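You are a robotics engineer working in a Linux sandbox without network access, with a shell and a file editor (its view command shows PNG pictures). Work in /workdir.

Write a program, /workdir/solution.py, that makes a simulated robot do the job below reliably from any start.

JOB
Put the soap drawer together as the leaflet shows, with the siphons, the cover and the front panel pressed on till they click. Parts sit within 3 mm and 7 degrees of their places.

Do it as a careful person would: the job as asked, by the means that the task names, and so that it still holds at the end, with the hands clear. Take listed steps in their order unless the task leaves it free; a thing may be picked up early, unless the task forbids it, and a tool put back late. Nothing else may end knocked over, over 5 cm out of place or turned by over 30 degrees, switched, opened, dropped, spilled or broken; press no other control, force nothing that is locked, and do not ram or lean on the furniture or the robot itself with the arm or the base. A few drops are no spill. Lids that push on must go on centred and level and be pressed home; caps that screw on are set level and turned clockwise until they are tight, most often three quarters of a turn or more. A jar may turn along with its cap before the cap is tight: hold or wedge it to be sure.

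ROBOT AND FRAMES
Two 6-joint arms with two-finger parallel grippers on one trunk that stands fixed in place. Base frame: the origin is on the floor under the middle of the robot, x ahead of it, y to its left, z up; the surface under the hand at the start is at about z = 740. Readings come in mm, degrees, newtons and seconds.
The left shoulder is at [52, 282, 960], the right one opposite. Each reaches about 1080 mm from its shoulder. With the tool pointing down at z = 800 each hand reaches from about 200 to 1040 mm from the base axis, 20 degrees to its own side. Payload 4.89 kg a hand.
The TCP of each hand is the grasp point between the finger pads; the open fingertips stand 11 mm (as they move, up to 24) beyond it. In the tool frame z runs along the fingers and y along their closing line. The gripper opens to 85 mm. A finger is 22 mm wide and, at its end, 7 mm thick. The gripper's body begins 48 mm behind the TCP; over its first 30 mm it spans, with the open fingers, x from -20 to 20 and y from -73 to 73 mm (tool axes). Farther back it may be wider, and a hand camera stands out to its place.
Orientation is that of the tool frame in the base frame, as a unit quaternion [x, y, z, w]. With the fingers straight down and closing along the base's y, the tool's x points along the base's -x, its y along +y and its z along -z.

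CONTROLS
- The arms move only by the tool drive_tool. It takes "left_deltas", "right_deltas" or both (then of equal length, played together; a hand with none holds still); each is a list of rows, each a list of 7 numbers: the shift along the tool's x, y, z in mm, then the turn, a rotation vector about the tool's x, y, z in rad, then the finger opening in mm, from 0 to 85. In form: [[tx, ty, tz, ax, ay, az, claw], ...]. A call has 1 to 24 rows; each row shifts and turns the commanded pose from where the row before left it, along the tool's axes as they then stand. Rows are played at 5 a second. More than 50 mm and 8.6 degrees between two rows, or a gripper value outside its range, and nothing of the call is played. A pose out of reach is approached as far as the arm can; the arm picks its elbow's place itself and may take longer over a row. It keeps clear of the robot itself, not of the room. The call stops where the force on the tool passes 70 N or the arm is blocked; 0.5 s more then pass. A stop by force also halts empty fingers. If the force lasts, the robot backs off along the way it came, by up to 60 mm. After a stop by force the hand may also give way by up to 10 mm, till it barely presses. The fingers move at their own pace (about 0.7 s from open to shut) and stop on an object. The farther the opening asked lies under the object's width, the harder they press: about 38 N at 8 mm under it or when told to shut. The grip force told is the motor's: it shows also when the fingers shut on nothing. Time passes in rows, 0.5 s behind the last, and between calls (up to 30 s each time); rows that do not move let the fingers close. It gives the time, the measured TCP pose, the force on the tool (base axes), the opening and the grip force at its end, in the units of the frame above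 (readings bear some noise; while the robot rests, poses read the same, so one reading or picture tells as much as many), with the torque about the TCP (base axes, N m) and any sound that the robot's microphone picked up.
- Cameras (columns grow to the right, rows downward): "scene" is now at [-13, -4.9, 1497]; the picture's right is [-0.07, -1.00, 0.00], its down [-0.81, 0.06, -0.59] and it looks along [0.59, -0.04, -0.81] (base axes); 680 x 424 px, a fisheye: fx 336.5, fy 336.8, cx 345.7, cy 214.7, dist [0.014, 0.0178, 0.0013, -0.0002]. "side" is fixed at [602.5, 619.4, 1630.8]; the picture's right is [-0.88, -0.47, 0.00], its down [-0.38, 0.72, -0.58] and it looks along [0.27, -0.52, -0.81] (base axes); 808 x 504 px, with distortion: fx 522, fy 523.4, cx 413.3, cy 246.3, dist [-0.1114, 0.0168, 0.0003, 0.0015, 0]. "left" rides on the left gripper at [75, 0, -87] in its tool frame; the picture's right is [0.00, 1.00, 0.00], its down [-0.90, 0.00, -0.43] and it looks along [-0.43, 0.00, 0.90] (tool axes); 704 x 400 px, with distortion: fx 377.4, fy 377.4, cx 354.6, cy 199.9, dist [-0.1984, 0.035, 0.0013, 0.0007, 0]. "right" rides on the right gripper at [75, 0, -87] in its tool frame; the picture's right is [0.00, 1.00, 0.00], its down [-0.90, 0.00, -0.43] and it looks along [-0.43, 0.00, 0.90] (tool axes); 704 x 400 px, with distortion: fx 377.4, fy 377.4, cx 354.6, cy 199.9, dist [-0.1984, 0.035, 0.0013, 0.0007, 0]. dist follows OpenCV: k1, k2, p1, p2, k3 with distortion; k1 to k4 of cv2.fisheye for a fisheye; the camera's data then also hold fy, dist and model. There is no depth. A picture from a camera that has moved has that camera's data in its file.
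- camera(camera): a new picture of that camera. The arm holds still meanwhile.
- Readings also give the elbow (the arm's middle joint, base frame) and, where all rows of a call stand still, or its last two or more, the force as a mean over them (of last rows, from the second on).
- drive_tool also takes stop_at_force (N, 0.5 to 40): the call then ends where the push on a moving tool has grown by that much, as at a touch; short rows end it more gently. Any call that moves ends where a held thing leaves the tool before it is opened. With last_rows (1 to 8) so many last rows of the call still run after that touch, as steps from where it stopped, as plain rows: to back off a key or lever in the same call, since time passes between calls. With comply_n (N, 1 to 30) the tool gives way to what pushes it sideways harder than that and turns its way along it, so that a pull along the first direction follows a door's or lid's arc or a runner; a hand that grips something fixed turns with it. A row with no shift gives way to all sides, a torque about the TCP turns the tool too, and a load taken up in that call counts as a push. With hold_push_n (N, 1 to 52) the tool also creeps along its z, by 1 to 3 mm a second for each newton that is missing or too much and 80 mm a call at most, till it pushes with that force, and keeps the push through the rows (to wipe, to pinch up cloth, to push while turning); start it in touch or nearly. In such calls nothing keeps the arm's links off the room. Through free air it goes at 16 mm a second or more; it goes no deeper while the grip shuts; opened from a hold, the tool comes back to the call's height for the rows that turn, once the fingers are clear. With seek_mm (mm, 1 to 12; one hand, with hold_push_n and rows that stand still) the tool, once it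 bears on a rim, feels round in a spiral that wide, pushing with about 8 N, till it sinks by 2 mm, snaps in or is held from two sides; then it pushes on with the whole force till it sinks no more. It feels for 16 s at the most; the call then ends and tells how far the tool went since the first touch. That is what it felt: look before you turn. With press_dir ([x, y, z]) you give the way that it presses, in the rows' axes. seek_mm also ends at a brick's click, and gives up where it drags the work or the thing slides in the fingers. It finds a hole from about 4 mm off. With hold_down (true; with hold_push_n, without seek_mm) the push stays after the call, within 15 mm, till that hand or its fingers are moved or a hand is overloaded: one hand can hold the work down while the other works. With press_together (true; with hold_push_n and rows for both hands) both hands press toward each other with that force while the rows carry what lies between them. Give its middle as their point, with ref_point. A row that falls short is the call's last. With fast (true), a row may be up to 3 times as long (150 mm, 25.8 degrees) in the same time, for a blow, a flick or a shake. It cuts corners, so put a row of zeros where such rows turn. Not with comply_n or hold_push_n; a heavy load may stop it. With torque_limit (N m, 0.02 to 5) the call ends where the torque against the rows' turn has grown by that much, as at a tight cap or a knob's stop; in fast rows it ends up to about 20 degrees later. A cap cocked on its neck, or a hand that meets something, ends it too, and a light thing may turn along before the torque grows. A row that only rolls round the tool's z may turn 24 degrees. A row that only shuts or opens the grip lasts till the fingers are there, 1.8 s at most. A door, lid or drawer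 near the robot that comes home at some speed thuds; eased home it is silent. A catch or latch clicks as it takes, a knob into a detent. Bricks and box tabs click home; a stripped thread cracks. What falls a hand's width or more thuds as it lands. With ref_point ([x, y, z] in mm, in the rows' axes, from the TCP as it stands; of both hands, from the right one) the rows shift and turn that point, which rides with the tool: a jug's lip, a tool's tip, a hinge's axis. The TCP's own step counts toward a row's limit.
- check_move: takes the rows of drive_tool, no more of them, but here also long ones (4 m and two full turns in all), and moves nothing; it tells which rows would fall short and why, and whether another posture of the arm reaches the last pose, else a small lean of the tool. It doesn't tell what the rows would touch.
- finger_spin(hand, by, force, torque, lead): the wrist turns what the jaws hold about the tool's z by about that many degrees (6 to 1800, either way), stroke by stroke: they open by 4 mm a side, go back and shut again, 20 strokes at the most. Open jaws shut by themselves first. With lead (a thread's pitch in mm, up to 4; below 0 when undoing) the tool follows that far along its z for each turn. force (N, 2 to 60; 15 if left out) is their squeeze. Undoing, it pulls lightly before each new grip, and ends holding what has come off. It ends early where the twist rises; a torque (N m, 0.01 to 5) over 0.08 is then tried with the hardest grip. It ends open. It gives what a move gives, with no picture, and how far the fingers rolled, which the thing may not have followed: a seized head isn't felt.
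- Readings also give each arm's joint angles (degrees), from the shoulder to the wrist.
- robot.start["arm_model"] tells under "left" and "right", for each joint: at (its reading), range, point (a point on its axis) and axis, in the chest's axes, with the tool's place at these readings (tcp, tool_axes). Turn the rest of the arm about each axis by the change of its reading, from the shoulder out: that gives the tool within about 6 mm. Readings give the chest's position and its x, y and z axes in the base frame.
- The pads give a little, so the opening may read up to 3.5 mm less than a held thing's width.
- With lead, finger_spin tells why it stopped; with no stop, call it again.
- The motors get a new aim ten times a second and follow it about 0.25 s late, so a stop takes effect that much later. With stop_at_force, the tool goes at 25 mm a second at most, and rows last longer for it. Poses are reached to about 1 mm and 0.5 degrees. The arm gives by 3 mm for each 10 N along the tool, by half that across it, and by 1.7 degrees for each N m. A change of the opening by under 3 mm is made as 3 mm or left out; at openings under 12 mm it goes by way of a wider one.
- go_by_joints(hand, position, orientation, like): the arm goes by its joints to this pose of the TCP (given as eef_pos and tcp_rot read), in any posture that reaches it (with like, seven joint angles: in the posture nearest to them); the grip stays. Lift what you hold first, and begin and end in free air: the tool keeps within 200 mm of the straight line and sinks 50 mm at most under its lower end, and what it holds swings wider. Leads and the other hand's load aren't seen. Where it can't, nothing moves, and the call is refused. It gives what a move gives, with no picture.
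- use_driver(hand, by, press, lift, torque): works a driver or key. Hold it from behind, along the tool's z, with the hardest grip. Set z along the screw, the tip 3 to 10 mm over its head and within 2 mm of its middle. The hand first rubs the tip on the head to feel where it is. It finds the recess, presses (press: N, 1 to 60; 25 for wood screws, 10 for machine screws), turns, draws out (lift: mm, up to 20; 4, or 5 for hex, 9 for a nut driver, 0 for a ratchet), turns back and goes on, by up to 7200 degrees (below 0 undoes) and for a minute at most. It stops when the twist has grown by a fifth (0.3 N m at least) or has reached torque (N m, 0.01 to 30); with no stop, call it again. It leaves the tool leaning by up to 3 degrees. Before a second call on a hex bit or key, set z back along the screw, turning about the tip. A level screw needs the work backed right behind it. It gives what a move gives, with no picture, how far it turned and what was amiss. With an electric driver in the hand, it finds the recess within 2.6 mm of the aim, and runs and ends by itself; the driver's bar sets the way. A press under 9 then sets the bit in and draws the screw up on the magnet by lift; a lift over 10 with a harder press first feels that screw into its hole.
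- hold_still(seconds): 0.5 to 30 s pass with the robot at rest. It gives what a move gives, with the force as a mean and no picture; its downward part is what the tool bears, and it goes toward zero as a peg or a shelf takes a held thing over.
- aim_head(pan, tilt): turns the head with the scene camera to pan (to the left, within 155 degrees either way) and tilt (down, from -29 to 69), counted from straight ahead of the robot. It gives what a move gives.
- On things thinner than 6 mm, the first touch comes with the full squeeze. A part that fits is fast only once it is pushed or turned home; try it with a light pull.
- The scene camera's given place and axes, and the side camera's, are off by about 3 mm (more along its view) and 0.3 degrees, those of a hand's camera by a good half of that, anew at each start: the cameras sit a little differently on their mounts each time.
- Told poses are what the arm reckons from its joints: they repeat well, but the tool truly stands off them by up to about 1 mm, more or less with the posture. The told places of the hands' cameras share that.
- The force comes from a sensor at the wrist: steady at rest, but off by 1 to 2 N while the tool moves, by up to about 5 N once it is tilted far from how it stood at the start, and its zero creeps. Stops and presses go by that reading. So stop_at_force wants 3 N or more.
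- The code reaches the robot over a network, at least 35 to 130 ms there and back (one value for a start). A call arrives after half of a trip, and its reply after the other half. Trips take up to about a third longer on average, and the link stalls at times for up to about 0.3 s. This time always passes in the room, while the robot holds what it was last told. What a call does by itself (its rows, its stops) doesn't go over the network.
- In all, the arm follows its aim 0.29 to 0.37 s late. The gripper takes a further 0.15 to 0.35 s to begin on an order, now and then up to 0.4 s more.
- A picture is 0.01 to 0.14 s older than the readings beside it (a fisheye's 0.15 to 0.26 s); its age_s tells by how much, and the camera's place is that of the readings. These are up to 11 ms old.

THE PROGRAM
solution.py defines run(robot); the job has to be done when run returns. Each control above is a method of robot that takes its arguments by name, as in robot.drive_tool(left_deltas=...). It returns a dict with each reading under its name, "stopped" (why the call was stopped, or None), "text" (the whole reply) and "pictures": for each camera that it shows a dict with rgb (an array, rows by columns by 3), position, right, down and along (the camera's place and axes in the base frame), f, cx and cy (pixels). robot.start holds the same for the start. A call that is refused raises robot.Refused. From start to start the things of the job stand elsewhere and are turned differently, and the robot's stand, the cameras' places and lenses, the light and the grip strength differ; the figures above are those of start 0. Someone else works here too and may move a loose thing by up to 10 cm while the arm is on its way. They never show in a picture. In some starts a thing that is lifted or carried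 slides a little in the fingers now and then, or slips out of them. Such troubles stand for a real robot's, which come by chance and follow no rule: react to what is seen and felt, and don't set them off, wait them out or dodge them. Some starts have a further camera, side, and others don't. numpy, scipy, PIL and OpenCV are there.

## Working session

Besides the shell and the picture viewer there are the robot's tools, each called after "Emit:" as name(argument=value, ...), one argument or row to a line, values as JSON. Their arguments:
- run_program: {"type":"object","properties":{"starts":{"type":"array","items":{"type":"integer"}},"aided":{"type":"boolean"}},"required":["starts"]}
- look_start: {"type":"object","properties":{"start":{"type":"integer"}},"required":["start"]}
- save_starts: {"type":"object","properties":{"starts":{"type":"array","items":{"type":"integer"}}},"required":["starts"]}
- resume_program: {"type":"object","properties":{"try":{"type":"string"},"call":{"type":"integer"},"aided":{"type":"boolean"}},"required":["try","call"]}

Start 0 reads:
time_s: 0.0
left_eef_pos: [497.2, 259.1, 1066.7]
left_tcp_rot: [0.0, 1.0, 0.0, 0.0]
left_force: [0.0, 0.0, 0.0]
left_torque: [0.0, 0.0, 0.0]
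left_finger_gap: 85.1
left_gripper_force: 0.0
left_joint angles: [3.5, -5.3, 0.0, 106.1, 100.9, 90.0, 3.4]
left_elbow: [20.9, 415.1, 1382.9]
right_eef_pos: [551.2, -102.3, 1098.3]
right_tcp_rot: [0.001, 1.0, 0.001, 0.001]
right_force: [0.0, 0.0, 0.0]
right_torque: [0.0, 0.0, 0.0]
right_finger_gap: 85.1
right_gripper_force: 0.1
right_joint angles: [19.6, 10.7, 0.0, 84.8, 95.6, 89.9, 19.7]
right_elbow: [132.1, -386.9, 1378.0]
chest position: [0.1, -0.0, 960.0]
chest axes: [[1.0, -0.0002, 0.0], [0.0002, 1.0, 0.0], [0.0, 0.0, 1.0]]
head pan, tilt: [-3.9, 53.9]
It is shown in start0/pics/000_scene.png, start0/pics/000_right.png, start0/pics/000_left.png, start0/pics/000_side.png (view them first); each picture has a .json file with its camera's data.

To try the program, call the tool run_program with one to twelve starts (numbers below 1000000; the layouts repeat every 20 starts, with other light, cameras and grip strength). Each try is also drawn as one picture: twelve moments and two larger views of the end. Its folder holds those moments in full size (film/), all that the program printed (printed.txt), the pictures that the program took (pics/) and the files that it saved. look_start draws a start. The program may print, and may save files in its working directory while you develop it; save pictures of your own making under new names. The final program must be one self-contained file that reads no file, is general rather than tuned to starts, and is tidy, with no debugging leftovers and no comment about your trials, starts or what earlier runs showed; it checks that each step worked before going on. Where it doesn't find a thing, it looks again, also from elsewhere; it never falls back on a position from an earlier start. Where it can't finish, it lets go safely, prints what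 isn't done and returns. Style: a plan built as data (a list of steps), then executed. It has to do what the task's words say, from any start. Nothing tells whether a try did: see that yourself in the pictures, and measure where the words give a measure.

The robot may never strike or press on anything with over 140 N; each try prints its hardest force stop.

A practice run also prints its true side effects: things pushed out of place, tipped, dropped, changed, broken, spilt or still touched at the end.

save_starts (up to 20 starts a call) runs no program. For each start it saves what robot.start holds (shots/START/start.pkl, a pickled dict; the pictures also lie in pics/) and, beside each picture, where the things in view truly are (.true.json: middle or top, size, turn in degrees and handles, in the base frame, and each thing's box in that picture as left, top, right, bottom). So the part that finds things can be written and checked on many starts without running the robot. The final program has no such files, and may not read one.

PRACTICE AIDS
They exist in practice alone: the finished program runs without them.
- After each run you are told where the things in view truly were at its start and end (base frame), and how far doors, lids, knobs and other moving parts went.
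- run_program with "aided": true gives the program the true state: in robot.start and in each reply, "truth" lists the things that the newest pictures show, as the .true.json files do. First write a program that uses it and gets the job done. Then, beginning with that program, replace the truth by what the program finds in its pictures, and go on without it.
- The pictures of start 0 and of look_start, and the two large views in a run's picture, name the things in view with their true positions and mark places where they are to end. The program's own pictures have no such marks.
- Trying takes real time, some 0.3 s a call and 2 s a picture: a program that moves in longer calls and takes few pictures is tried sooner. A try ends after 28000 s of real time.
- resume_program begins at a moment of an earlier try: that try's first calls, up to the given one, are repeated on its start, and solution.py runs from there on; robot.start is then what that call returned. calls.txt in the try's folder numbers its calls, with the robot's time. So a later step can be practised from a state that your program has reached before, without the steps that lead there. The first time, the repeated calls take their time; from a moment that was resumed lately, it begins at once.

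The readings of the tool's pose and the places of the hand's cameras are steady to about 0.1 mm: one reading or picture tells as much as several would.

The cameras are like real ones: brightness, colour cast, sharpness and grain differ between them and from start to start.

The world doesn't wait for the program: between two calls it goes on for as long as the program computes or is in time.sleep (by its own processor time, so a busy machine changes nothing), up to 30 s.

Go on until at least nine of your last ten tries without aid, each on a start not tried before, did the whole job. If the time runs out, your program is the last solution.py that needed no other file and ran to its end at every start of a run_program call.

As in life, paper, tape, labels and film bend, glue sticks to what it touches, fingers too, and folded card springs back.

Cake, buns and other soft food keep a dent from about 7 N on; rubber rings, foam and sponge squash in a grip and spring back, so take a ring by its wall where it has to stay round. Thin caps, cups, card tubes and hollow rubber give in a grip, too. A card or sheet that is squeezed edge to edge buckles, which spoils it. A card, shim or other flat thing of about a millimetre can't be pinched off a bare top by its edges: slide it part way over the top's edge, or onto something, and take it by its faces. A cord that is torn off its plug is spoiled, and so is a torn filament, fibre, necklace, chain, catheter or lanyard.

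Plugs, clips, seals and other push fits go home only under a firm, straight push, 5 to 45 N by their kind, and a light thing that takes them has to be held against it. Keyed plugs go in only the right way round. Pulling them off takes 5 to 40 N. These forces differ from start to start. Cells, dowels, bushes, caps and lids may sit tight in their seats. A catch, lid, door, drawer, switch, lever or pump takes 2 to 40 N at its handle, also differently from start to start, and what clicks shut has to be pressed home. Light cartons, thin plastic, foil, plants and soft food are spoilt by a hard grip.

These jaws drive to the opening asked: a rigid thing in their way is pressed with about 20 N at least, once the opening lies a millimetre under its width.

```bash
cd /workdir; ls -laR . | head -50; for f in start0/pics/*.json; do echo $f; cat $f; echo; done; nproc; free -g; python3 -V
```

```text
.:
total 16
drwxr-xr-x  4 agent agent 4096 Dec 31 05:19 .
drwxr-xr-x 22 root  root  4096 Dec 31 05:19 ..
drwxr-xr-x  2 agent agent 4096 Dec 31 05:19 pics
drwxr-xr-x  3 agent agent 4096 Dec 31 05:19 start0

./pics:
total 8
drwxr-xr-x 2 agent agent 4096 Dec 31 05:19 .
drwxr-xr-x 4 agent agent 4096 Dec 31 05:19 ..

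./start0:
total 12
drwxr-xr-x 3 agent agent 4096 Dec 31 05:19 .
drwxr-xr-x 4 agent agent 4096 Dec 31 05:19 ..
drwxr-xr-x 2 agent agent 4096 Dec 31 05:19 pics

./start0/pics:
total 1672
drwxr-xr-x 2 agent agent   4096 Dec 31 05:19 .
drwxr-xr-x 3 agent agent   4096 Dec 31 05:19 ..
-rw-r--r-- 1 agent agent    271 Jan  1  1970 000_left.json
-rw-r--r-- 1 agent agent 349924 Jan  1  1970 000_left.png
-rw-r--r-- 1 agent agent    270 Jan  1  1970 000_right.json
-rw-r--r-- 1 agent agent 396650 Jan  1  1970 000_right.png
-rw-r--r-- 1 agent agent    270 Jan  1  1970 000_scene.json
-rw-r--r-- 1 agent agent 406773 Jan  1  1970 000_scene.png
-rw-r--r-- 1 agent agent    272 Jan  1  1970 000_side.json
-rw-r--r-- 1 agent agent 528145 Jan  1  1970 000_side.png
start0/pics/000_left.json
{"position": [422.4, 258.4, 1155.7], "right": [0.0021, 1.0, 0.0004], "down": [0.9026, -0.0021, 0.4303], "along": [0.4303, -0.0006, -0.9026], "f": 377.4, "cx": 354.6, "cy": 199.9, "fy": 377.4, "dist": [-0.1984, 0.035, 0.0013, 0.0007, 0], "model": "radial", "age_s": 0.082}
start0/pics/000_right.json
{"position": [475.0, -102.2, 1185.4], "right": [0.0024, 1.0, 0.0018], "down": [0.9022, -0.003, 0.4313], "along": [0.4313, 0.0005, -0.9022], "f": 377.4, "cx": 354.6, "cy": 199.9, "fy": 377.4, "dist": [-0.1984, 0.035, 0.0013, 0.0007, 0], "model": "radial", "age_s": 0.101}
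start0/pics/000_scene.json
{"position": [-13.0, -4.9, 1497.0], "right": [-0.0682, -0.9977, 0.0], "down": [-0.8062, 0.0551, -0.5891], "along": [0.5878, -0.0402, -0.808], "f": 336.5, "cx": 345.7, "cy": 214.7, "fy": 336.8, "dist": [0.014, 0.0178, 0.0013, -0.0002], "model": "fisheye", "age_s": 0.242}
start0/pics/000_side.json
{"position": [602.5, 619.4, 1630.8], "right": [-0.8831, -0.4692, 0.0], "down": [-0.381, 0.717, -0.5837], "along": [0.2739, -0.5155, -0.812], "f": 522.0, "cx": 413.3, "cy": 246.3, "fy": 523.4, "dist": [-0.1114, 0.0168, 0.0003, 0.0015, 0], "model": "radial", "age_s": 0.106}
2
               total        used        free      shared  buff/cache   available
Mem:               3           0           3           0           0           3
Swap:              0           0           0
Python 3.13.15
```

View /workdir/start0/pics/000_scene.png

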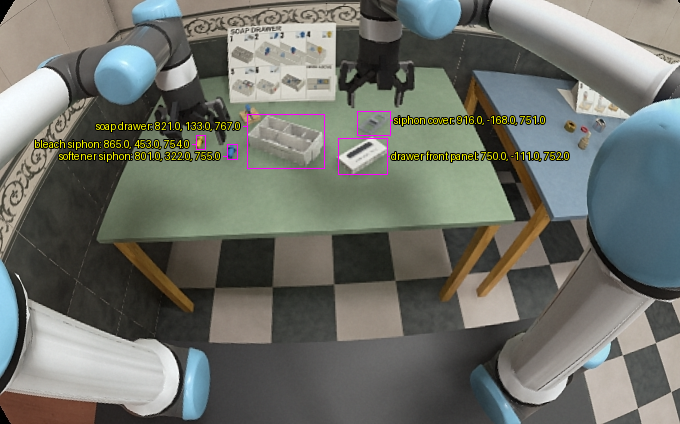

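View /workdir/start0/pics/000_right.png

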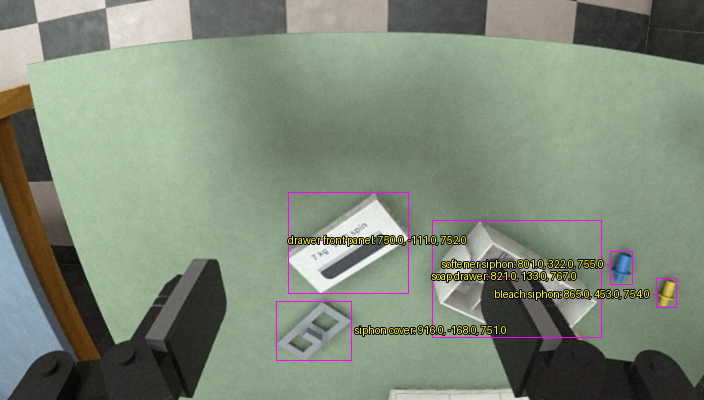

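View /workdir/start0/pics/000_left.png

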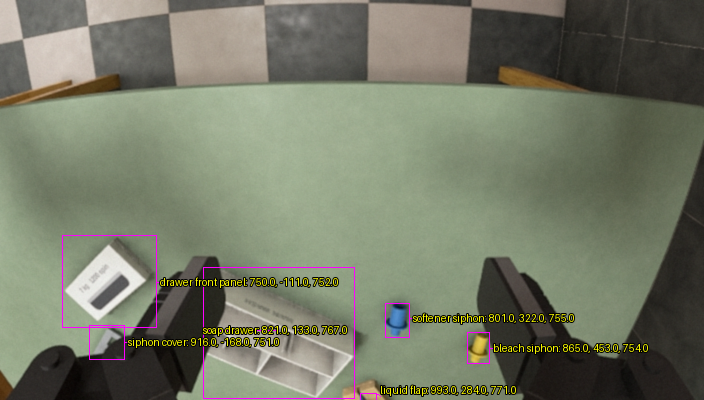

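View /workdir/start0/pics/000_side.png

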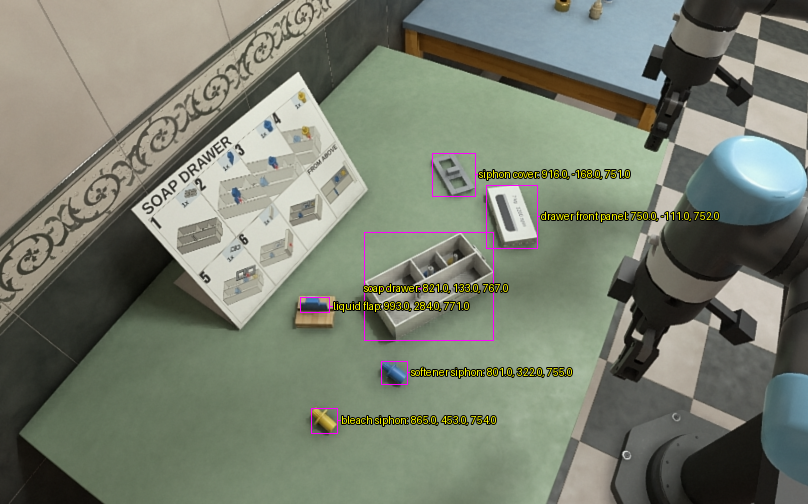

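Emit:
save_starts(
  starts=[0,1,2,3,4,5,6,7,8,9,10,11,12,13,14,15,16,17,18,19],
)

```text
shots/0: start.pkl, pics/000_scene.true.json, pics/000_right.true.json, pics/000_left.true.json, pics/000_side.true.json
shots/1: start.pkl, pics/000_scene.true.json, pics/000_right.true.json, pics/000_left.true.json, pics/000_side.true.json
shots/2: start.pkl, pics/000_scene.true.json, pics/000_right.true.json, pics/000_left.true.json, pics/000_side.true.json
shots/3: start.pkl, pics/000_scene.true.json, pics/000_right.true.json, pics/000_left.true.json, pics/000_side.true.json
shots/4: start.pkl, pics/000_scene.true.json, pics/000_right.true.json, pics/000_left.true.json, pics/000_side.true.json
shots/5: start.pkl, pics/000_scene.true.json, pics/000_right.true.json, pics/000_left.true.json, pics/000_side.true.json
shots/6: start.pkl, pics/000_scene.true.json, pics/000_right.true.json, pics/000_left.true.json, pics/000_side.true.json
shots/7: start.pkl, pics/000_scene.true.json, pics/000_right.true.json, pics/000_left.true.json, pics/000_side.true.json
shots/8: start.pkl, pics/000_scene.true.json, pics/000_right.true.json, pics/000_left.true.json, pics/000_side.true.json
shots/9: start.pkl, pics/000_scene.true.json, pics/000_right.true.json, pics/000_left.true.json, pics/000_side.true.json
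shots/10: start.pkl, pics/000_scene.true.json, pics/000_right.true.json, pics/000_left.true.json, pics/000_side.true.json
shots/11: start.pkl, pics/000_scene.true.json, pics/000_right.true.json, pics/000_left.true.json, pics/000_side.true.json
shots/12: start.pkl, pics/000_scene.true.json, pics/000_right.true.json, pics/000_left.true.json, pics/000_side.true.json
shots/13: start.pkl, pics/000_scene.true.json, pics/000_right.true.json, pics/000_left.true.json, pics/000_side.true.json
shots/14: start.pkl, pics/000_scene.true.json, pics/000_right.true.json, pics/000_left.true.json, pics/000_side.true.json
shots/15: start.pkl, pics/000_scene.true.json, pics/000_right.true.json, pics/000_left.true.json, pics/000_side.true.json
shots/16: start.pkl, pics/000_scene.true.json, pics/000_right.true.json, pics/000_left.true.json, pics/000_side.true.json
shots/17: start.pkl, pics/000_scene.true.json, pics/000_right.true.json, pics/000_left.true.json, pics/000_side.true.json
shots/18: start.pkl, pics/000_scene.true.json, pics/000_right.true.json, pics/000_left.true.json, pics/000_side.true.json
shots/19: start.pkl, pics/000_scene.true.json, pics/000_right.true.json, pics/000_left.true.json, pics/000_side.true.json
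```

```bash
cd /workdir; ls shots/0 shots/0/pics; cat shots/0/pics/000_side.true.json; echo; python3 -c "
import pickle
d=pickle.load(open('shots/0/start.pkl','rb'))
for k,v in d.items():
    if k=='pictures':
        for c,p in v.items(): print(c,{a:(b if a!='rgb' else b.shape) for a,b in p.items()})
    else: print(k,repr(v))
"; pip list 2>/dev/null
```

```text
shots/0:
pics
start.pkl

shots/0/pics:
000_left.json
000_left.png
000_left.true.json
000_right.json
000_right.png
000_right.true.json
000_scene.json
000_scene.png
000_scene.true.json
000_side.json
000_side.png
000_side.true.json
{"time_s": 0.0, "things": [{"name": "soap drawer", "centre": [821.0, 133.0, 767.0], "size": [228.0, 112.0, 55.0], "yaw": -120.0, "tilt": 0, "foot_top_z": [740.0, 795.0], "box": [364, 232, 493, 340]}, {"name": "liquid flap", "centre": [993.0, 284.0, 771.0], "size": [12.0, 50.0, 50.0], "yaw": -62.0, "tilt": 0, "foot_top_z": [746.0, 796.0], "box": [300, 297, 329, 312]}, {"name": "softener siphon", "centre": [801.0, 322.0, 755.0], "size": [32.0, 32.0, 46.0], "yaw": 174.0, "tilt": 78, "foot_top_z": [734.0, 775.0], "box": [381, 361, 407, 384]}, {"name": "bleach siphon", "centre": [865.0, 453.0, 754.0], "size": [32.0, 32.0, 46.0], "yaw": 171.0, "tilt": 75, "foot_top_z": [733.0, 776.0], "box": [311, 408, 337, 433]}, {"name": "siphon cover", "centre": [916.0, -168.0, 751.0], "size": [121.0, 57.0, 23.0], "yaw": 139.0, "tilt": 0, "foot_top_z": [740.0, 763.0], "box": [432, 153, 475, 196]}, {"name": "drawer front panel", "centre": [750.0, -111.0, 752.0], "size": [24.0, 150.0, 72.0], "yaw": -143.0, "tilt": 90, "foot_top_z": [740.0, 763.0], "box": [486, 185, 537, 248]}]}
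stopped None
text 'time_s: 0.0\nleft_eef_pos: [497.2, 259.1, 1066.7]\nleft_tcp_rot: [0.0, 1.0, 0.0, 0.0]\nleft_force: [0.0, 0.0, 0.0]\nleft_torque: [0.0, 0.0, 0.0]\nleft_finger_gap: 85.1\nleft_gripper_force: 0.0\nleft_joint angles: [3.5, -5.3, 0.0, 106.1, 100.9, 90.0, 3.4]\nleft_elbow: [20.9, 415.1, 1382.9]\nright_eef_pos: [551.2, -102.3, 1098.3]\nright_tcp_rot: [0.001, 1.0, 0.001, 0.001]\nright_force: [0.0, 0.0, 0.0]\nright_torque: [0.0, 0.0, 0.0]\nright_finger_gap: 85.1\nright_gripper_force: 0.1\nright_joint angles: [19.6, 10.7, 0.0, 84.8, 95.6, 89.9, 19.7]\nright_elbow: [132.1, -386.9, 1378.0]\nchest position: [0.1, -0.0, 960.0]\nchest axes: [[1.0, -0.0002, 0.0], [0.0002, 1.0, 0.0], [0.0, 0.0, 1.0]]\nhead pan, tilt: [-3.9, 53.9]'
time_s 0.0
left_eef_pos [497.2, 259.1, 1066.7]
left_tcp_rot [0.0, 1.0, 0.0, 0.0]
left_force [0.0, 0.0, 0.0]
left_torque [0.0, 0.0, 0.0]
left_finger_gap 85.1
left_gripper_force 0.0
left_joint angles [3.5, -5.3, 0.0, 106.1, 100.9, 90.0, 3.4]
left_elbow [20.9, 415.1, 1382.9]
right_eef_pos [551.2, -102.3, 1098.3]
right_tcp_rot [0.001, 1.0, 0.001, 0.001]
right_force [0.0, 0.0, 0.0]
right_torque [0.0, 0.0, 0.0]
right_finger_gap 85.1
right_gripper_force 0.1
right_joint angles [19.6, 10.7, 0.0, 84.8, 95.6, 89.9, 19.7]
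right_elbow [132.1, -386.9, 1378.0]
chest position [0.1, -0.0, 960.0]
chest axes [[1.0, -0.0002, 0.0], [0.0002, 1.0, 0.0], [0.0, 0.0, 1.0]]
head pan, tilt [-3.9, 53.9]
scene {'position': array([ -13. ,   -4.9, 1497. ]), 'right': array([-0.0682, -0.9977,  0.    ]), 'down': array([-0.8062,  0.0551, -0.5891]), 'along': array([ 0.5878, -0.0402, -0.808 ]), 'f': 336.5, 'cx': 345.7, 'cy': 214.7, 'fy': 336.8, 'dist': array([ 0.014 ,  0.0178,  0.0013, -0.0002]), 'model': 'fisheye', 'age_s': 0.242, 'rgb': (424, 680, 3)}
right {'position': array([ 475. , -102.2, 1185.4]), 'right': array([0.0024, 1.    , 0.0018]), 'down': array([ 0.9022, -0.003 ,  0.4313]), 'along': array([ 4.313e-01,  5.000e-04, -9.022e-01]), 'f': 377.4, 'cx': 354.6, 'cy': 199.9, 'fy': 377.4, 'dist': array([-0.1984,  0.035 ,  0.0013,  0.0007,  0.    ]), 'model': 'radial', 'age_s': 0.101, 'rgb': (400, 704, 3)}
left {'position': array([ 422.4,  258.4, 1155.7]), 'right': array([2.1e-03, 1.0e+00, 4.0e-04]), 'down': array([ 0.9026, -0.0021,  0.4303]), 'along': array([ 4.303e-01, -6.000e-04, -9.026e-01]), 'f': 377.4, 'cx': 354.6, 'cy': 199.9, 'fy': 377.4, 'dist': array([-0.1984,  0.035 ,  0.0013,  0.0007,  0.    ]), 'model': 'radial', 'age_s': 0.082, 'rgb': (400, 704, 3)}
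side {'position': array([ 602.5,  619.4, 1630.8]), 'right': array([-0.8831, -0.4692,  0.    ]), 'down': array([-0.381 ,  0.717 , -0.5837]), 'along': array([ 0.2739, -0.5155, -0.812 ]), 'f': 522.0, 'cx': 413.3, 'cy': 246.3, 'fy': 523.4, 'dist': array([-0.1114,  0.0168,  0.0003,  0.0015,  0.    ]), 'model': 'radial', 'age_s': 0.106, 'rgb': (504, 808, 3)}
arm_model {'left': {'at': [3.45, -5.25, 0.0, 106.15, 100.87, 89.99, 3.44], 'range': [[-170.0, 170.0], [-95.0, 112.0], [0.0, 0.0], [2.0, 164.0], [-66.0, 273.0], [-170.0, 170.0], [-175.0, 175.0]], 'point': [[60.0, 420.0, 0.0], [51.7, 282.3, 0.0], [51.7, 282.3, 0.0], [20.7, 415.4, 423.2], [405.0, 392.2, 349.1], [397.3, 265.4, 349.1], [497.1, 259.4, 249.1]], 'axis': [[0.0, 0.0, -1.0], [0.0602, 0.9982, 0.0], [0.0, 0.0, 0.0], [0.0602, 0.9982, 0.0], [-0.0602, -0.9982, 0.0], [0.9982, -0.0602, -0.0005], [0.0005, 0.0001, 1.0]], 'slides': [False, False, False, False, False, False, False], 'tcp': [497.0, 259.3, 107.0], 'tool_axes': [[-1.0, 0.0002, 0.0005], [0.0002, 1.0, -0.0001], [-0.0005, -0.0001, -1.0]]}, 'right': {'at': [19.64, 10.7, 0.0, 84.78, 95.56, 89.95, 19.69], 'range': [[-170.0, 170.0], [-95.0, 112.0], [0.0, 0.0], [2.0, 164.0], [-66.0, 273.0], [-170.0, 170.0], [-175.0, 175.0]], 'point': [[60.0, -420.0, 0.0], [13.6, -290.0, 0.0], [13.6, -290.0, 0.0], [132.0, -386.9, 417.6], [499.5, -255.7, 380.1], [456.8, -136.1, 380.1], [551.1, -102.4, 280.3]], 'axis': [[0.0, 0.0, 1.0], [-0.3361, 0.9418, 0.0], [0.0, 0.0, 0.0], [-0.3361, 0.9418, 0.0], [0.3361, -0.9418, 0.0], [-0.9418, -0.3361, -0.0013], [0.0009, 0.0013, -1.0]], 'slides': [False, False, False, False, False, False, False], 'tcp': [551.2, -102.2, 138.2], 'tool_axes': [[-1.0, 0.0009, -0.0009], [0.0009, 1.0, 0.0013], [0.0009, 0.0013, -1.0]]}}
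```

```bash
cd /workdir; cat > tool_truth.py <<'E'
import json,glob,pickle
def truth(s):
    T={}
    for f in sorted(glob.glob(f'/workdir/shots/{s}/pics/*.true.json')):
        for t in json.load(open(f))['things']: T[t['name']]=t
    return T
if __name__=='__main__':
  for s in range(20):
    d=pickle.load(open(f'shots/{s}/start.pkl','rb'))
    print(s,list(d['pictures']),d['left_eef_pos'],d['right_eef_pos'],d['chest position'],d['head pan, tilt'],[ (p['rgb'].shape[:2],p['f']) for p in d['pictures'].values()])
    for n,t in sorted(truth(s).items()): print('    ',n.ljust(20),t['centre'],t['size'],t['yaw'],t['tilt'],t['foot_top_z'],{k:v for k,v in t.items() if k not in('name','centre','size','yaw','tilt','foot_top_z','box')})
E
python3 tool_truth.py; python3 -c "
import cv2,scipy,numpy,PIL;print(cv2.__version__,scipy.__version__,numpy.__version__,PIL.__version__)
import matplotlib"; which gcc cc g++
```

```text
0 ['scene', 'right', 'left', 'side'] [497.2, 259.1, 1066.7] [551.2, -102.3, 1098.3] [0.1, -0.0, 960.0] [-3.9, 53.9] [((424, 680), 336.5), ((400, 704), 377.4), ((400, 704), 377.4), ((504, 808), 522.0)]
     bleach siphon        [865.0, 453.0, 754.0] [32.0, 32.0, 46.0] 171.0 75 [733.0, 776.0] {}
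     drawer front panel   [750.0, -111.0, 752.0] [24.0, 150.0, 72.0] -143.0 90 [740.0, 763.0] {}
     liquid flap          [993.0, 284.0, 771.0] [12.0, 50.0, 50.0] -62.0 0 [746.0, 796.0] {}
     siphon cover         [916.0, -168.0, 751.0] [121.0, 57.0, 23.0] 139.0 0 [740.0, 763.0] {}
     soap drawer          [821.0, 133.0, 767.0] [228.0, 112.0, 55.0] -120.0 0 [740.0, 795.0] {}
     softener siphon      [801.0, 322.0, 755.0] [32.0, 32.0, 46.0] 174.0 78 [734.0, 775.0] {}
1 ['scene', 'right', 'left', 'side'] [621.0, 131.0, 1037.2] [566.2, -290.0, 1047.0] [0.0, -0.0, 960.1] [-7.4, 44.7] [((424, 680), 336.5), ((400, 704), 377.4), ((400, 704), 377.4), ((504, 808), 550.3)]
     bleach siphon        [881.0, 246.0, 754.0] [32.0, 32.0, 46.0] 151.0 75 [733.0, 776.0] {}
     drawer front panel   [714.0, -345.0, 776.0] [24.0, 150.0, 72.0] -164.0 0 [740.0, 812.0] {}
     liquid flap          [900.0, 162.0, 771.0] [12.0, 50.0, 50.0] -98.0 0 [746.0, 796.0] {}
     siphon cover         [828.0, -387.0, 751.0] [121.0, 57.0, 23.0] -61.0 0 [740.0, 763.0] {}
     slotted block        [900.0, 162.0, 749.0] [60.0, 70.0, 18.0] -98.0 0 [740.0, 758.0] {}
     soap drawer          [765.0, -34.0, 767.0] [228.0, 112.0, 55.0] 151.0 0 [740.0, 795.0] {}
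     softener siphon      [733.0, 126.0, 755.0] [32.0, 32.0, 46.0] 149.0 78 [734.0, 775.0] {}
2 ['scene', 'right', 'left', 'side'] [642.5, 75.0, 1000.7] [631.0, -419.3, 1051.1] [0.1, 0.2, 959.9] [7.4, 26.0] [((424, 680), 336.5), ((400, 704), 377.4), ((400, 704), 377.4), ((504, 808), 500.9)]
     bleach siphon        [711.0, 150.0, 754.0] [32.0, 32.0, 46.0] -9.0 75 [733.0, 776.0] {}
     drawer front panel   [786.0, -382.0, 776.0] [24.0, 150.0, 72.0] 140.0 0 [740.0, 812.0] {}
     liquid flap          [880.0, 132.0, 771.0] [12.0, 50.0, 50.0] -80.0 0 [746.0, 796.0] {}
     siphon cover         [944.0, -455.0, 751.0] [121.0, 57.0, 23.0] -75.0 0 [740.0, 763.0] {}
     slotted block        [880.0, 132.0, 749.0] [60.0, 70.0, 18.0] -80.0 0 [740.0, 758.0] {}
     soap drawer          [832.0, -125.0, 767.0] [228.0, 112.0, 55.0] -72.0 0 [740.0, 795.0] {}
     softener siphon      [731.0, 52.0, 755.0] [32.0, 32.0, 46.0] -79.0 78 [734.0, 775.0] {}
3 ['scene', 'right', 'left', 'side'] [637.8, 218.1, 990.5] [536.8, -341.4, 1092.3] [0.1, 0.1, 959.9] [-9.0, 40.3] [((424, 680), 336.5), ((400, 704), 377.4), ((400, 704), 377.4), ((504, 808), 585.6)]
     bleach siphon        [788.0, 99.0, 754.0] [32.0, 32.0, 46.0] -9.0 75 [733.0, 776.0] {}
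     drawer front panel   [578.0, -289.0, 776.0] [24.0, 150.0, 72.0] -164.0 0 [740.0, 812.0] {}
     liquid flap          [798.0, 196.0, 771.0] [12.0, 50.0, 50.0] -60.0 0 [746.0, 796.0] {}
     siphon cover         [800.0, -237.0, 751.0] [121.0, 57.0, 23.0] -42.0 0 [740.0, 763.0] {}
     slotted block        [798.0, 196.0, 749.0] [60.0, 70.0, 18.0] -60.0 0 [740.0, 758.0] {}
     soap drawer          [643.0, -23.0, 767.0] [228.0, 112.0, 55.0] -90.0 0 [740.0, 795.0] {}
     softener siphon      [769.0, 43.0, 755.0] [32.0, 32.0, 46.0] 16.0 78 [734.0, 775.0] {}
4 ['scene', 'right', 'left', 'side'] [540.5, 149.9, 1011.9] [585.5, -359.0, 1005.3] [-0.1, 0.0, 959.8] [-9.7, 44.9] [((424, 680), 336.5), ((400, 704), 377.4), ((400, 704), 377.4), ((504, 808), 496.4)]
     bleach siphon        [842.0, 268.0, 754.0] [32.0, 32.0, 46.0] 56.0 75 [733.0, 776.0] {}
     drawer front panel   [842.0, -353.0, 776.0] [24.0, 150.0, 72.0] -176.0 0 [740.0, 812.0] {}
     liquid flap          [918.0, 75.0, 771.0] [12.0, 50.0, 50.0] -84.0 0 [746.0, 796.0] {}
     siphon cover         [936.0, -303.0, 751.0] [121.0, 57.0, 23.0] -69.0 0 [740.0, 763.0] {}
     soap drawer          [740.0, -100.0, 767.0] [228.0, 112.0, 55.0] 63.0 0 [740.0, 795.0] {}
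     softener siphon      [769.0, 129.0, 755.0] [32.0, 32.0, 46.0] 77.0 78 [734.0, 775.0] {}
5 ['scene', 'right', 'left', 'side'] [647.6, 439.4, 991.8] [549.5, -112.4, 1074.3] [0.0, 0.1, 959.9] [-3.4, 53.1] [((424, 680), 336.5), ((400, 704), 377.4), ((400, 704), 377.4), ((504, 808), 546.7)]
     bleach siphon        [563.0, 299.0, 763.0] [32.0, 32.0, 46.0] -85.0 0 [740.0, 786.0] {}
     drawer front panel   [570.0, -92.0, 776.0] [24.0, 150.0, 72.0] -168.0 0 [740.0, 812.0] {}
     liquid flap          [805.0, 245.0, 771.0] [12.0, 50.0, 50.0] -72.0 0 [746.0, 796.0] {}
     siphon cover         [689.0, -140.0, 751.0] [121.0, 57.0, 23.0] -149.0 0 [740.0, 763.0] {}
     slotted block        [805.0, 245.0, 749.0] [60.0, 70.0, 18.0] -72.0 0 [740.0, 758.0] {}
     soap drawer          [675.0, 88.0, 767.0] [228.0, 112.0, 55.0] 10.0 0 [740.0, 795.0] {}
     softener siphon      [637.0, 253.0, 755.0] [32.0, 32.0, 46.0] 162.0 78 [734.0, 775.0] {}
6 ['scene', 'right', 'left', 'side'] [668.5, 409.6, 1001.8] [637.4, -153.0, 1010.5] [0.1, 0.1, 960.0] [3.5, 48.4] [((424, 680), 336.5), ((400, 704), 377.4), ((400, 704), 377.4), ((504, 808), 500.6)]
     bleach siphon        [559.0, 367.0, 763.0] [32.0, 32.0, 46.0] -90.0 0 [740.0, 786.0] {}
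     drawer front panel   [566.0, -220.0, 776.0] [24.0, 150.0, 72.0] -143.0 0 [740.0, 812.0] {}
     liquid flap          [716.0, 304.0, 771.0] [12.0, 50.0, 50.0] -104.0 0 [746.0, 796.0] {}
     siphon cover         [704.0, -182.0, 751.0] [121.0, 57.0, 23.0] 32.0 0 [740.0, 763.0] {}
     slotted block        [716.0, 304.0, 749.0] [60.0, 70.0, 18.0] -104.0 0 [740.0, 758.0] {}
     soap drawer          [702.0, 104.0, 767.0] [228.0, 112.0, 55.0] -123.0 0 [740.0, 795.0] {}
     soap drawer leaflet  [945.0, 105.0, 873.0] [420.0, 193.0, 265.0] -95.0 0 [740.0, 1005.0] {}
     softener siphon      [610.0, 275.0, 755.0] [32.0, 32.0, 46.0] -8.0 78 [734.0, 775.0] {}
7 ['scene', 'right', 'left', 'side'] [579.7, 198.4, 1027.7] [636.9, -309.4, 1056.5] [0.0, 0.0, 960.2] [-16.2, 55.0] [((424, 680), 336.5), ((400, 704), 377.4), ((400, 704), 377.4), ((504, 808), 631.1)]
     bleach siphon        [701.0, 311.0, 754.0] [32.0, 32.0, 46.0] -112.0 75 [733.0, 776.0] {}
     drawer front panel   [599.0, -254.0, 776.0] [24.0, 150.0, 72.0] 158.0 0 [740.0, 812.0] {}
     liquid flap          [740.0, 170.0, 771.0] [12.0, 50.0, 50.0] -75.0 0 [746.0, 796.0] {}
     siphon cover         [821.0, -270.0, 751.0] [121.0, 57.0, 23.0] -167.0 0 [740.0, 763.0] {}
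     slotted block        [740.0, 170.0, 749.0] [60.0, 70.0, 18.0] -75.0 0 [740.0, 758.0] {}
     soap drawer          [638.0, -40.0, 767.0] [228.0, 112.0, 55.0] 84.0 0 [740.0, 795.0] {}
     softener siphon      [616.0, 195.0, 763.0] [32.0, 32.0, 46.0] -78.0 0 [740.0, 786.0] {}
8 ['scene', 'right', 'left', 'side'] [636.8, 246.1, 1096.0] [529.7, -270.9, 1000.5] [-0.1, -0.0, 959.9] [10.9, 56.6] [((424, 680), 336.5), ((400, 704), 377.4), ((400, 704), 377.4), ((504, 808), 562.5)]
     bleach siphon        [839.0, 242.0, 754.0] [32.0, 32.0, 46.0] -37.0 75 [733.0, 776.0] {}
     drawer front panel   [700.0, -282.0, 752.0] [24.0, 150.0, 72.0] 42.0 90 [740.0, 763.0] {}
     liquid flap          [756.0, 81.0, 771.0] [12.0, 50.0, 50.0] -124.0 0 [746.0, 796.0] {}
     siphon cover         [854.0, -310.0, 751.0] [121.0, 57.0, 23.0] -111.0 0 [740.0, 763.0] {}
     slotted block        [756.0, 81.0, 749.0] [60.0, 70.0, 18.0] -124.0 0 [740.0, 758.0] {}
     soap drawer          [795.0, -64.0, 767.0] [228.0, 112.0, 55.0] 8.0 0 [740.0, 795.0] {}
     softener siphon      [801.0, 182.0, 763.0] [32.0, 32.0, 46.0] -83.0 0 [740.0, 786.0] {}
9 ['scene', 'right', 'left', 'side'] [589.3, 171.8, 1085.8] [565.7, -333.8, 1065.5] [0.1, 0.0, 959.9] [-8.2, 48.4] [((424, 680), 336.5), ((400, 704), 377.4), ((400, 704), 377.4), ((504, 808), 555.0)]
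     bleach siphon        [587.0, 180.0, 754.0] [32.0, 32.0, 46.0] -145.0 75 [733.0, 776.0] {}
     drawer front panel   [740.0, -308.0, 776.0] [24.0, 150.0, 72.0] -153.0 0 [740.0, 812.0] {}
     liquid flap          [733.0, 55.0, 771.0] [12.0, 50.0, 50.0] -104.0 0 [746.0, 796.0] {}
     siphon cover         [847.0, -319.0, 751.0] [121.0, 57.0, 23.0] -74.0 0 [740.0, 763.0] {}
     slotted block        [733.0, 55.0, 749.0] [60.0, 70.0, 18.0] -104.0 0 [740.0, 758.0] {}
     soap drawer          [677.0, -101.0, 767.0] [228.0, 112.0, 55.0] 163.0 0 [740.0, 795.0] {}
     softener siphon      [606.0, 121.0, 763.0] [32.0, 32.0, 46.0] -102.0 0 [740.0, 786.0] {}
10 ['scene', 'right', 'left', 'side'] [549.6, 242.4, 1010.4] [596.3, -201.2, 1086.7] [0.1, -0.1, 959.9] [7.7, 44.4] [((424, 680), 336.5), ((400, 704), 377.4), ((400, 704), 377.4), ((504, 808), 537.2)]
     bleach siphon        [760.0, 332.0, 754.0] [32.0, 32.0, 46.0] 112.0 75 [733.0, 776.0] {}
     drawer front panel   [755.0, -202.0, 752.0] [24.0, 150.0, 72.0] 16.0 90 [740.0, 763.0] {}
     liquid flap          [931.0, 295.0, 771.0] [12.0, 50.0, 50.0] -85.0 0 [746.0, 796.0] {}
     siphon cover         [870.0, -133.0, 751.0] [121.0, 57.0, 23.0] 79.0 0 [740.0, 763.0] {}
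     soap drawer          [836.0, 58.0, 767.0] [228.0, 112.0, 55.0] -146.0 0 [740.0, 795.0] {}
     softener siphon      [845.0, 239.0, 755.0] [32.0, 32.0, 46.0] 72.0 78 [734.0, 775.0] {}
11 ['scene', 'right', 'left', 'side'] [550.6, 102.2, 1023.7] [637.0, -400.5, 1087.5] [-0.0, 0.2, 960.1] [1.1, 43.0] [((424, 680), 336.5), ((400, 704), 377.4), ((400, 704), 377.4), ((504, 808), 483.2)]
     bleach siphon        [732.0, 276.0, 763.0] [32.0, 32.0, 46.0] -88.0 0 [740.0, 786.0] {}
     drawer front panel   [752.0, -367.0, 776.0] [24.0, 150.0, 72.0] 168.0 0 [740.0, 812.0] {}
     liquid flap          [830.0, 175.0, 771.0] [12.0, 50.0, 50.0] -96.0 0 [746.0, 796.0] {}
     siphon cover         [977.0, -350.0, 751.0] [121.0, 57.0, 23.0] -81.0 0 [740.0, 763.0] {}
     slotted block        [830.0, 175.0, 749.0] [60.0, 70.0, 18.0] -96.0 0 [740.0, 758.0] {}
     soap drawer          [808.0, -60.0, 767.0] [228.0, 112.0, 55.0] -107.0 0 [740.0, 795.0] {}
     softener siphon      [651.0, 44.0, 755.0] [32.0, 32.0, 46.0] -54.0 78 [734.0, 775.0] {}
12 ['scene', 'right', 'left', 'side'] [637.7, 264.3, 1044.0] [585.4, -311.6, 1023.8] [0.1, 0.0, 959.9] [18.9, 35.3] [((424, 680), 336.5), ((400, 704), 377.4), ((400, 704), 377.4), ((504, 808), 631.1)]
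     bleach siphon        [643.0, 389.0, 754.0] [32.0, 32.0, 46.0] 10.0 75 [733.0, 776.0] {}
     drawer front panel   [604.0, -198.0, 776.0] [24.0, 150.0, 72.0] 174.0 0 [740.0, 812.0] {}
     liquid flap          [756.0, 197.0, 771.0] [12.0, 50.0, 50.0] -88.0 0 [746.0, 796.0] {}
     siphon cover         [676.0, -287.0, 751.0] [121.0, 57.0, 23.0] -94.0 0 [740.0, 763.0] {}
     slotted block        [756.0, 197.0, 749.0] [60.0, 70.0, 18.0] -88.0 0 [740.0, 758.0] {}
     soap drawer          [644.0, 10.0, 767.0] [228.0, 112.0, 55.0] -27.0 0 [740.0, 795.0] {}
     softener siphon      [662.0, 174.0, 755.0] [32.0, 32.0, 46.0] -64.0 78 [734.0, 775.0] {}
13 ['scene', 'right', 'left', 'side'] [572.1, 248.7, 1075.2] [585.0, -276.4, 1005.2] [0.1, -0.0, 960.0] [14.9, 56.3] [((424, 680), 336.5), ((400, 704), 377.4), ((400, 704), 377.4), ((504, 808), 499.8)]
     bleach siphon        [604.0, 331.0, 754.0] [32.0, 32.0, 46.0] -133.0 75 [733.0, 776.0] {}
     drawer front panel   [605.0, -138.0, 776.0] [24.0, 150.0, 72.0] 168.0 0 [740.0, 812.0] {}
     liquid flap          [876.0, 283.0, 771.0] [12.0, 50.0, 50.0] -107.0 0 [746.0, 796.0] {}
     siphon cover         [764.0, -316.0, 751.0] [121.0, 57.0, 23.0] 137.0 0 [740.0, 763.0] {}
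     slotted block        [876.0, 283.0, 749.0] [60.0, 70.0, 18.0] -107.0 0 [740.0, 758.0] {}
     soap drawer          [755.0, 92.0, 767.0] [228.0, 112.0, 55.0] -161.0 0 [740.0, 795.0] {}
     softener siphon      [762.0, 239.0, 755.0] [32.0, 32.0, 46.0] -42.0 78 [734.0, 775.0] {}
14 ['scene', 'right', 'left', 'side'] [680.5, 354.1, 1053.0] [597.2, -232.8, 1062.9] [-0.2, 0.1, 959.9] [-14.9, 35.3] [((424, 680), 336.5), ((400, 704), 377.4), ((400, 704), 377.4), ((504, 808), 491.9)]
     bleach siphon        [849.0, 335.0, 754.0] [32.0, 32.0, 46.0] -154.0 75 [733.0, 776.0] {}
     drawer front panel   [637.0, -188.0, 752.0] [24.0, 150.0, 72.0] 16.0 90 [740.0, 763.0] {}
     liquid flap          [798.0, 185.0, 771.0] [12.0, 50.0, 50.0] -118.0 0 [746.0, 796.0] {}
     siphon cover         [761.0, -207.0, 751.0] [121.0, 57.0, 23.0] -102.0 0 [740.0, 763.0] {}
     slotted block        [798.0, 185.0, 749.0] [60.0, 70.0, 18.0] -118.0 0 [740.0, 758.0] {}
     soap drawer          [742.0, 25.0, 767.0] [228.0, 112.0, 55.0] 13.0 0 [740.0, 795.0] {}
     softener siphon      [625.0, 179.0, 755.0] [32.0, 32.0, 46.0] 159.0 78 [734.0, 775.0] {}
15 ['scene', 'right', 'left', 'side'] [597.0, 169.3, 1095.7] [606.9, -429.4, 990.5] [0.1, -0.1, 960.0] [0.8, 50.3] [((424, 680), 336.5), ((400, 704), 377.4), ((400, 704), 377.4), ((504, 808), 620.1)]
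     bleach siphon        [621.0, 265.0, 763.0] [32.0, 32.0, 46.0] -63.0 0 [740.0, 786.0] {}
     drawer front panel   [705.0, -311.0, 776.0] [24.0, 150.0, 72.0] 176.0 0 [740.0, 812.0] {}
     liquid flap          [895.0, 64.0, 771.0] [12.0, 50.0, 50.0] -58.0 0 [746.0, 796.0] {}
     siphon cover         [985.0, -332.0, 751.0] [121.0, 57.0, 23.0] -32.0 0 [740.0, 763.0] {}
     soap drawer          [761.0, -133.0, 767.0] [228.0, 112.0, 55.0] 15.0 0 [740.0, 795.0] {}
     softener siphon      [653.0, 109.0, 755.0] [32.0, 32.0, 46.0] 177.0 78 [734.0, 775.0] {}
16 ['scene', 'right', 'left', 'side'] [658.1, 221.4, 1009.6] [593.1, -251.3, 996.7] [-0.0, -0.0, 959.6] [-21.9, 58.1] [((424, 680), 336.5), ((400, 704), 377.4), ((400, 704), 377.4), ((504, 808), 529.9)]
     bleach siphon        [824.0, 260.0, 763.0] [32.0, 32.0, 46.0] -82.0 0 [740.0, 786.0] {}
     drawer front panel   [603.0, -231.0, 752.0] [24.0, 150.0, 72.0] -56.0 90 [740.0, 763.0] {}
     liquid flap          [866.0, 144.0, 771.0] [12.0, 50.0, 50.0] -96.0 0 [746.0, 796.0] {}
     siphon cover         [873.0, -280.0, 751.0] [121.0, 57.0, 23.0] 10.0 0 [740.0, 763.0] {}
     slotted block        [866.0, 144.0, 749.0] [60.0, 70.0, 18.0] -96.0 0 [740.0, 758.0] {}
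     soap drawer          [709.0, -15.0, 767.0] [228.0, 112.0, 55.0] 114.0 0 [740.0, 795.0] {}
     softener siphon      [640.0, 166.0, 763.0] [32.0, 32.0, 46.0] -97.0 0 [740.0, 786.0] {}
17 ['scene', 'right', 'left', 'side'] [587.0, 330.1, 995.3] [543.9, -134.8, 1090.3] [-0.0, -0.1, 960.1] [0.2, 25.7] [((424, 680), 336.5), ((400, 704), 377.4), ((400, 704), 377.4), ((504, 808), 609.6)]
     bleach siphon        [698.0, 447.0, 754.0] [32.0, 32.0, 46.0] 37.0 75 [733.0, 776.0] {}
     drawer front panel   [697.0, -78.0, 752.0] [24.0, 150.0, 72.0] -30.0 90 [740.0, 763.0] {}
     liquid flap          [903.0, 311.0, 771.0] [12.0, 50.0, 50.0] -109.0 0 [746.0, 796.0] {}
     siphon cover         [835.0, -163.0, 751.0] [121.0, 57.0, 23.0] -108.0 0 [740.0, 763.0] {}
     slotted block        [903.0, 311.0, 749.0] [60.0, 70.0, 18.0] -109.0 0 [740.0, 758.0] {}
     soap drawer          [853.0, 94.0, 767.0] [228.0, 112.0, 55.0] -93.0 0 [740.0, 795.0] {}
     softener siphon      [764.0, 300.0, 755.0] [32.0, 32.0, 46.0] -154.0 78 [734.0, 775.0] {}
18 ['scene', 'right', 'left', 'side'] [582.9, 195.7, 1025.3] [510.1, -232.8, 1025.2] [-0.1, 0.1, 960.0] [20.2, 26.7] [((424, 680), 336.5), ((400, 704), 377.4), ((400, 704), 377.4), ((504, 808), 569.8)]
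     bleach siphon        [639.0, 202.0, 763.0] [32.0, 32.0, 46.0] -82.0 0 [740.0, 786.0] {}
     drawer front panel   [678.0, -251.0, 752.0] [24.0, 150.0, 72.0] -16.0 90 [740.0, 763.0] {}
     liquid flap          [889.0, 255.0, 771.0] [12.0, 50.0, 50.0] -113.0 0 [746.0, 796.0] {}
     siphon cover         [813.0, -277.0, 751.0] [121.0, 57.0, 23.0] -72.0 0 [740.0, 763.0] {}
     slotted block        [889.0, 255.0, 749.0] [60.0, 70.0, 18.0] -113.0 0 [740.0, 758.0] {}
     soap drawer          [717.0, 24.0, 767.0] [228.0, 112.0, 55.0] -100.0 0 [740.0, 795.0] {}
     softener siphon      [764.0, 213.0, 763.0] [32.0, 32.0, 46.0] -74.0 0 [740.0, 786.0] {}
19 ['scene', 'right', 'left', 'side'] [608.5, 359.8, 994.1] [657.9, -177.6, 995.7] [-0.2, -0.1, 959.8] [38.2, 44.0] [((424, 680), 336.5), ((400, 704), 377.4), ((400, 704), 377.4), ((504, 808), 575.6)]
     bleach siphon        [599.0, 449.0, 754.0] [32.0, 32.0, 46.0] -46.0 75 [733.0, 776.0] {}
     drawer front panel   [578.0, 41.0, 752.0] [24.0, 150.0, 72.0] 155.0 90 [740.0, 763.0] {}
     liquid flap          [807.0, 337.0, 771.0] [12.0, 50.0, 50.0] -91.0 0 [746.0, 796.0] {}
     siphon cover         [768.0, -107.0, 751.0] [121.0, 57.0, 23.0] 8.0 0 [740.0, 763.0] {}
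     slotted block        [807.0, 337.0, 749.0] [60.0, 70.0, 18.0] -91.0 0 [740.0, 758.0] {}
     soap drawer          [789.0, 152.0, 767.0] [228.0, 112.0, 55.0] 96.0 0 [740.0, 795.0] {}
     softener siphon      [658.0, 273.0, 763.0] [32.0, 32.0, 46.0] -112.0 0 [740.0, 786.0] {}
4.12.0 1.16.1 2.3.5 12.3.0Traceback (most recent call last):
  File "<string>", line 3, in <module>
    import matplotlib
ModuleNotFoundError: No module named 'matplotlib'
which: no gcc in (/usr/local/sbin:/usr/local/bin:/usr/sbin:/usr/bin:/sbin:/bin)
which: no cc in (/usr/local/sbin:/usr/local/bin:/usr/sbin:/usr/bin:/sbin:/bin)
which: no g++ in (/usr/local/sbin:/usr/local/bin:/usr/sbin:/usr/bin:/sbin:/bin)
```

```bash
cd /workdir; mkdir -p v; python3 -c "
import cv2,numpy as np
for cam in ['side','scene']:
  for k in range(2):
    ims=[cv2.imread(f'shots/{s}/pics/000_{cam}.png') for s in range(1+k*6,7+k*6)]
    cv2.imwrite(f'v/m_{cam}{k}.jpg',np.vstack([np.hstack(ims[i:i+2]) for i in (0,2,4)]))
"
```

```text
(no output)
```

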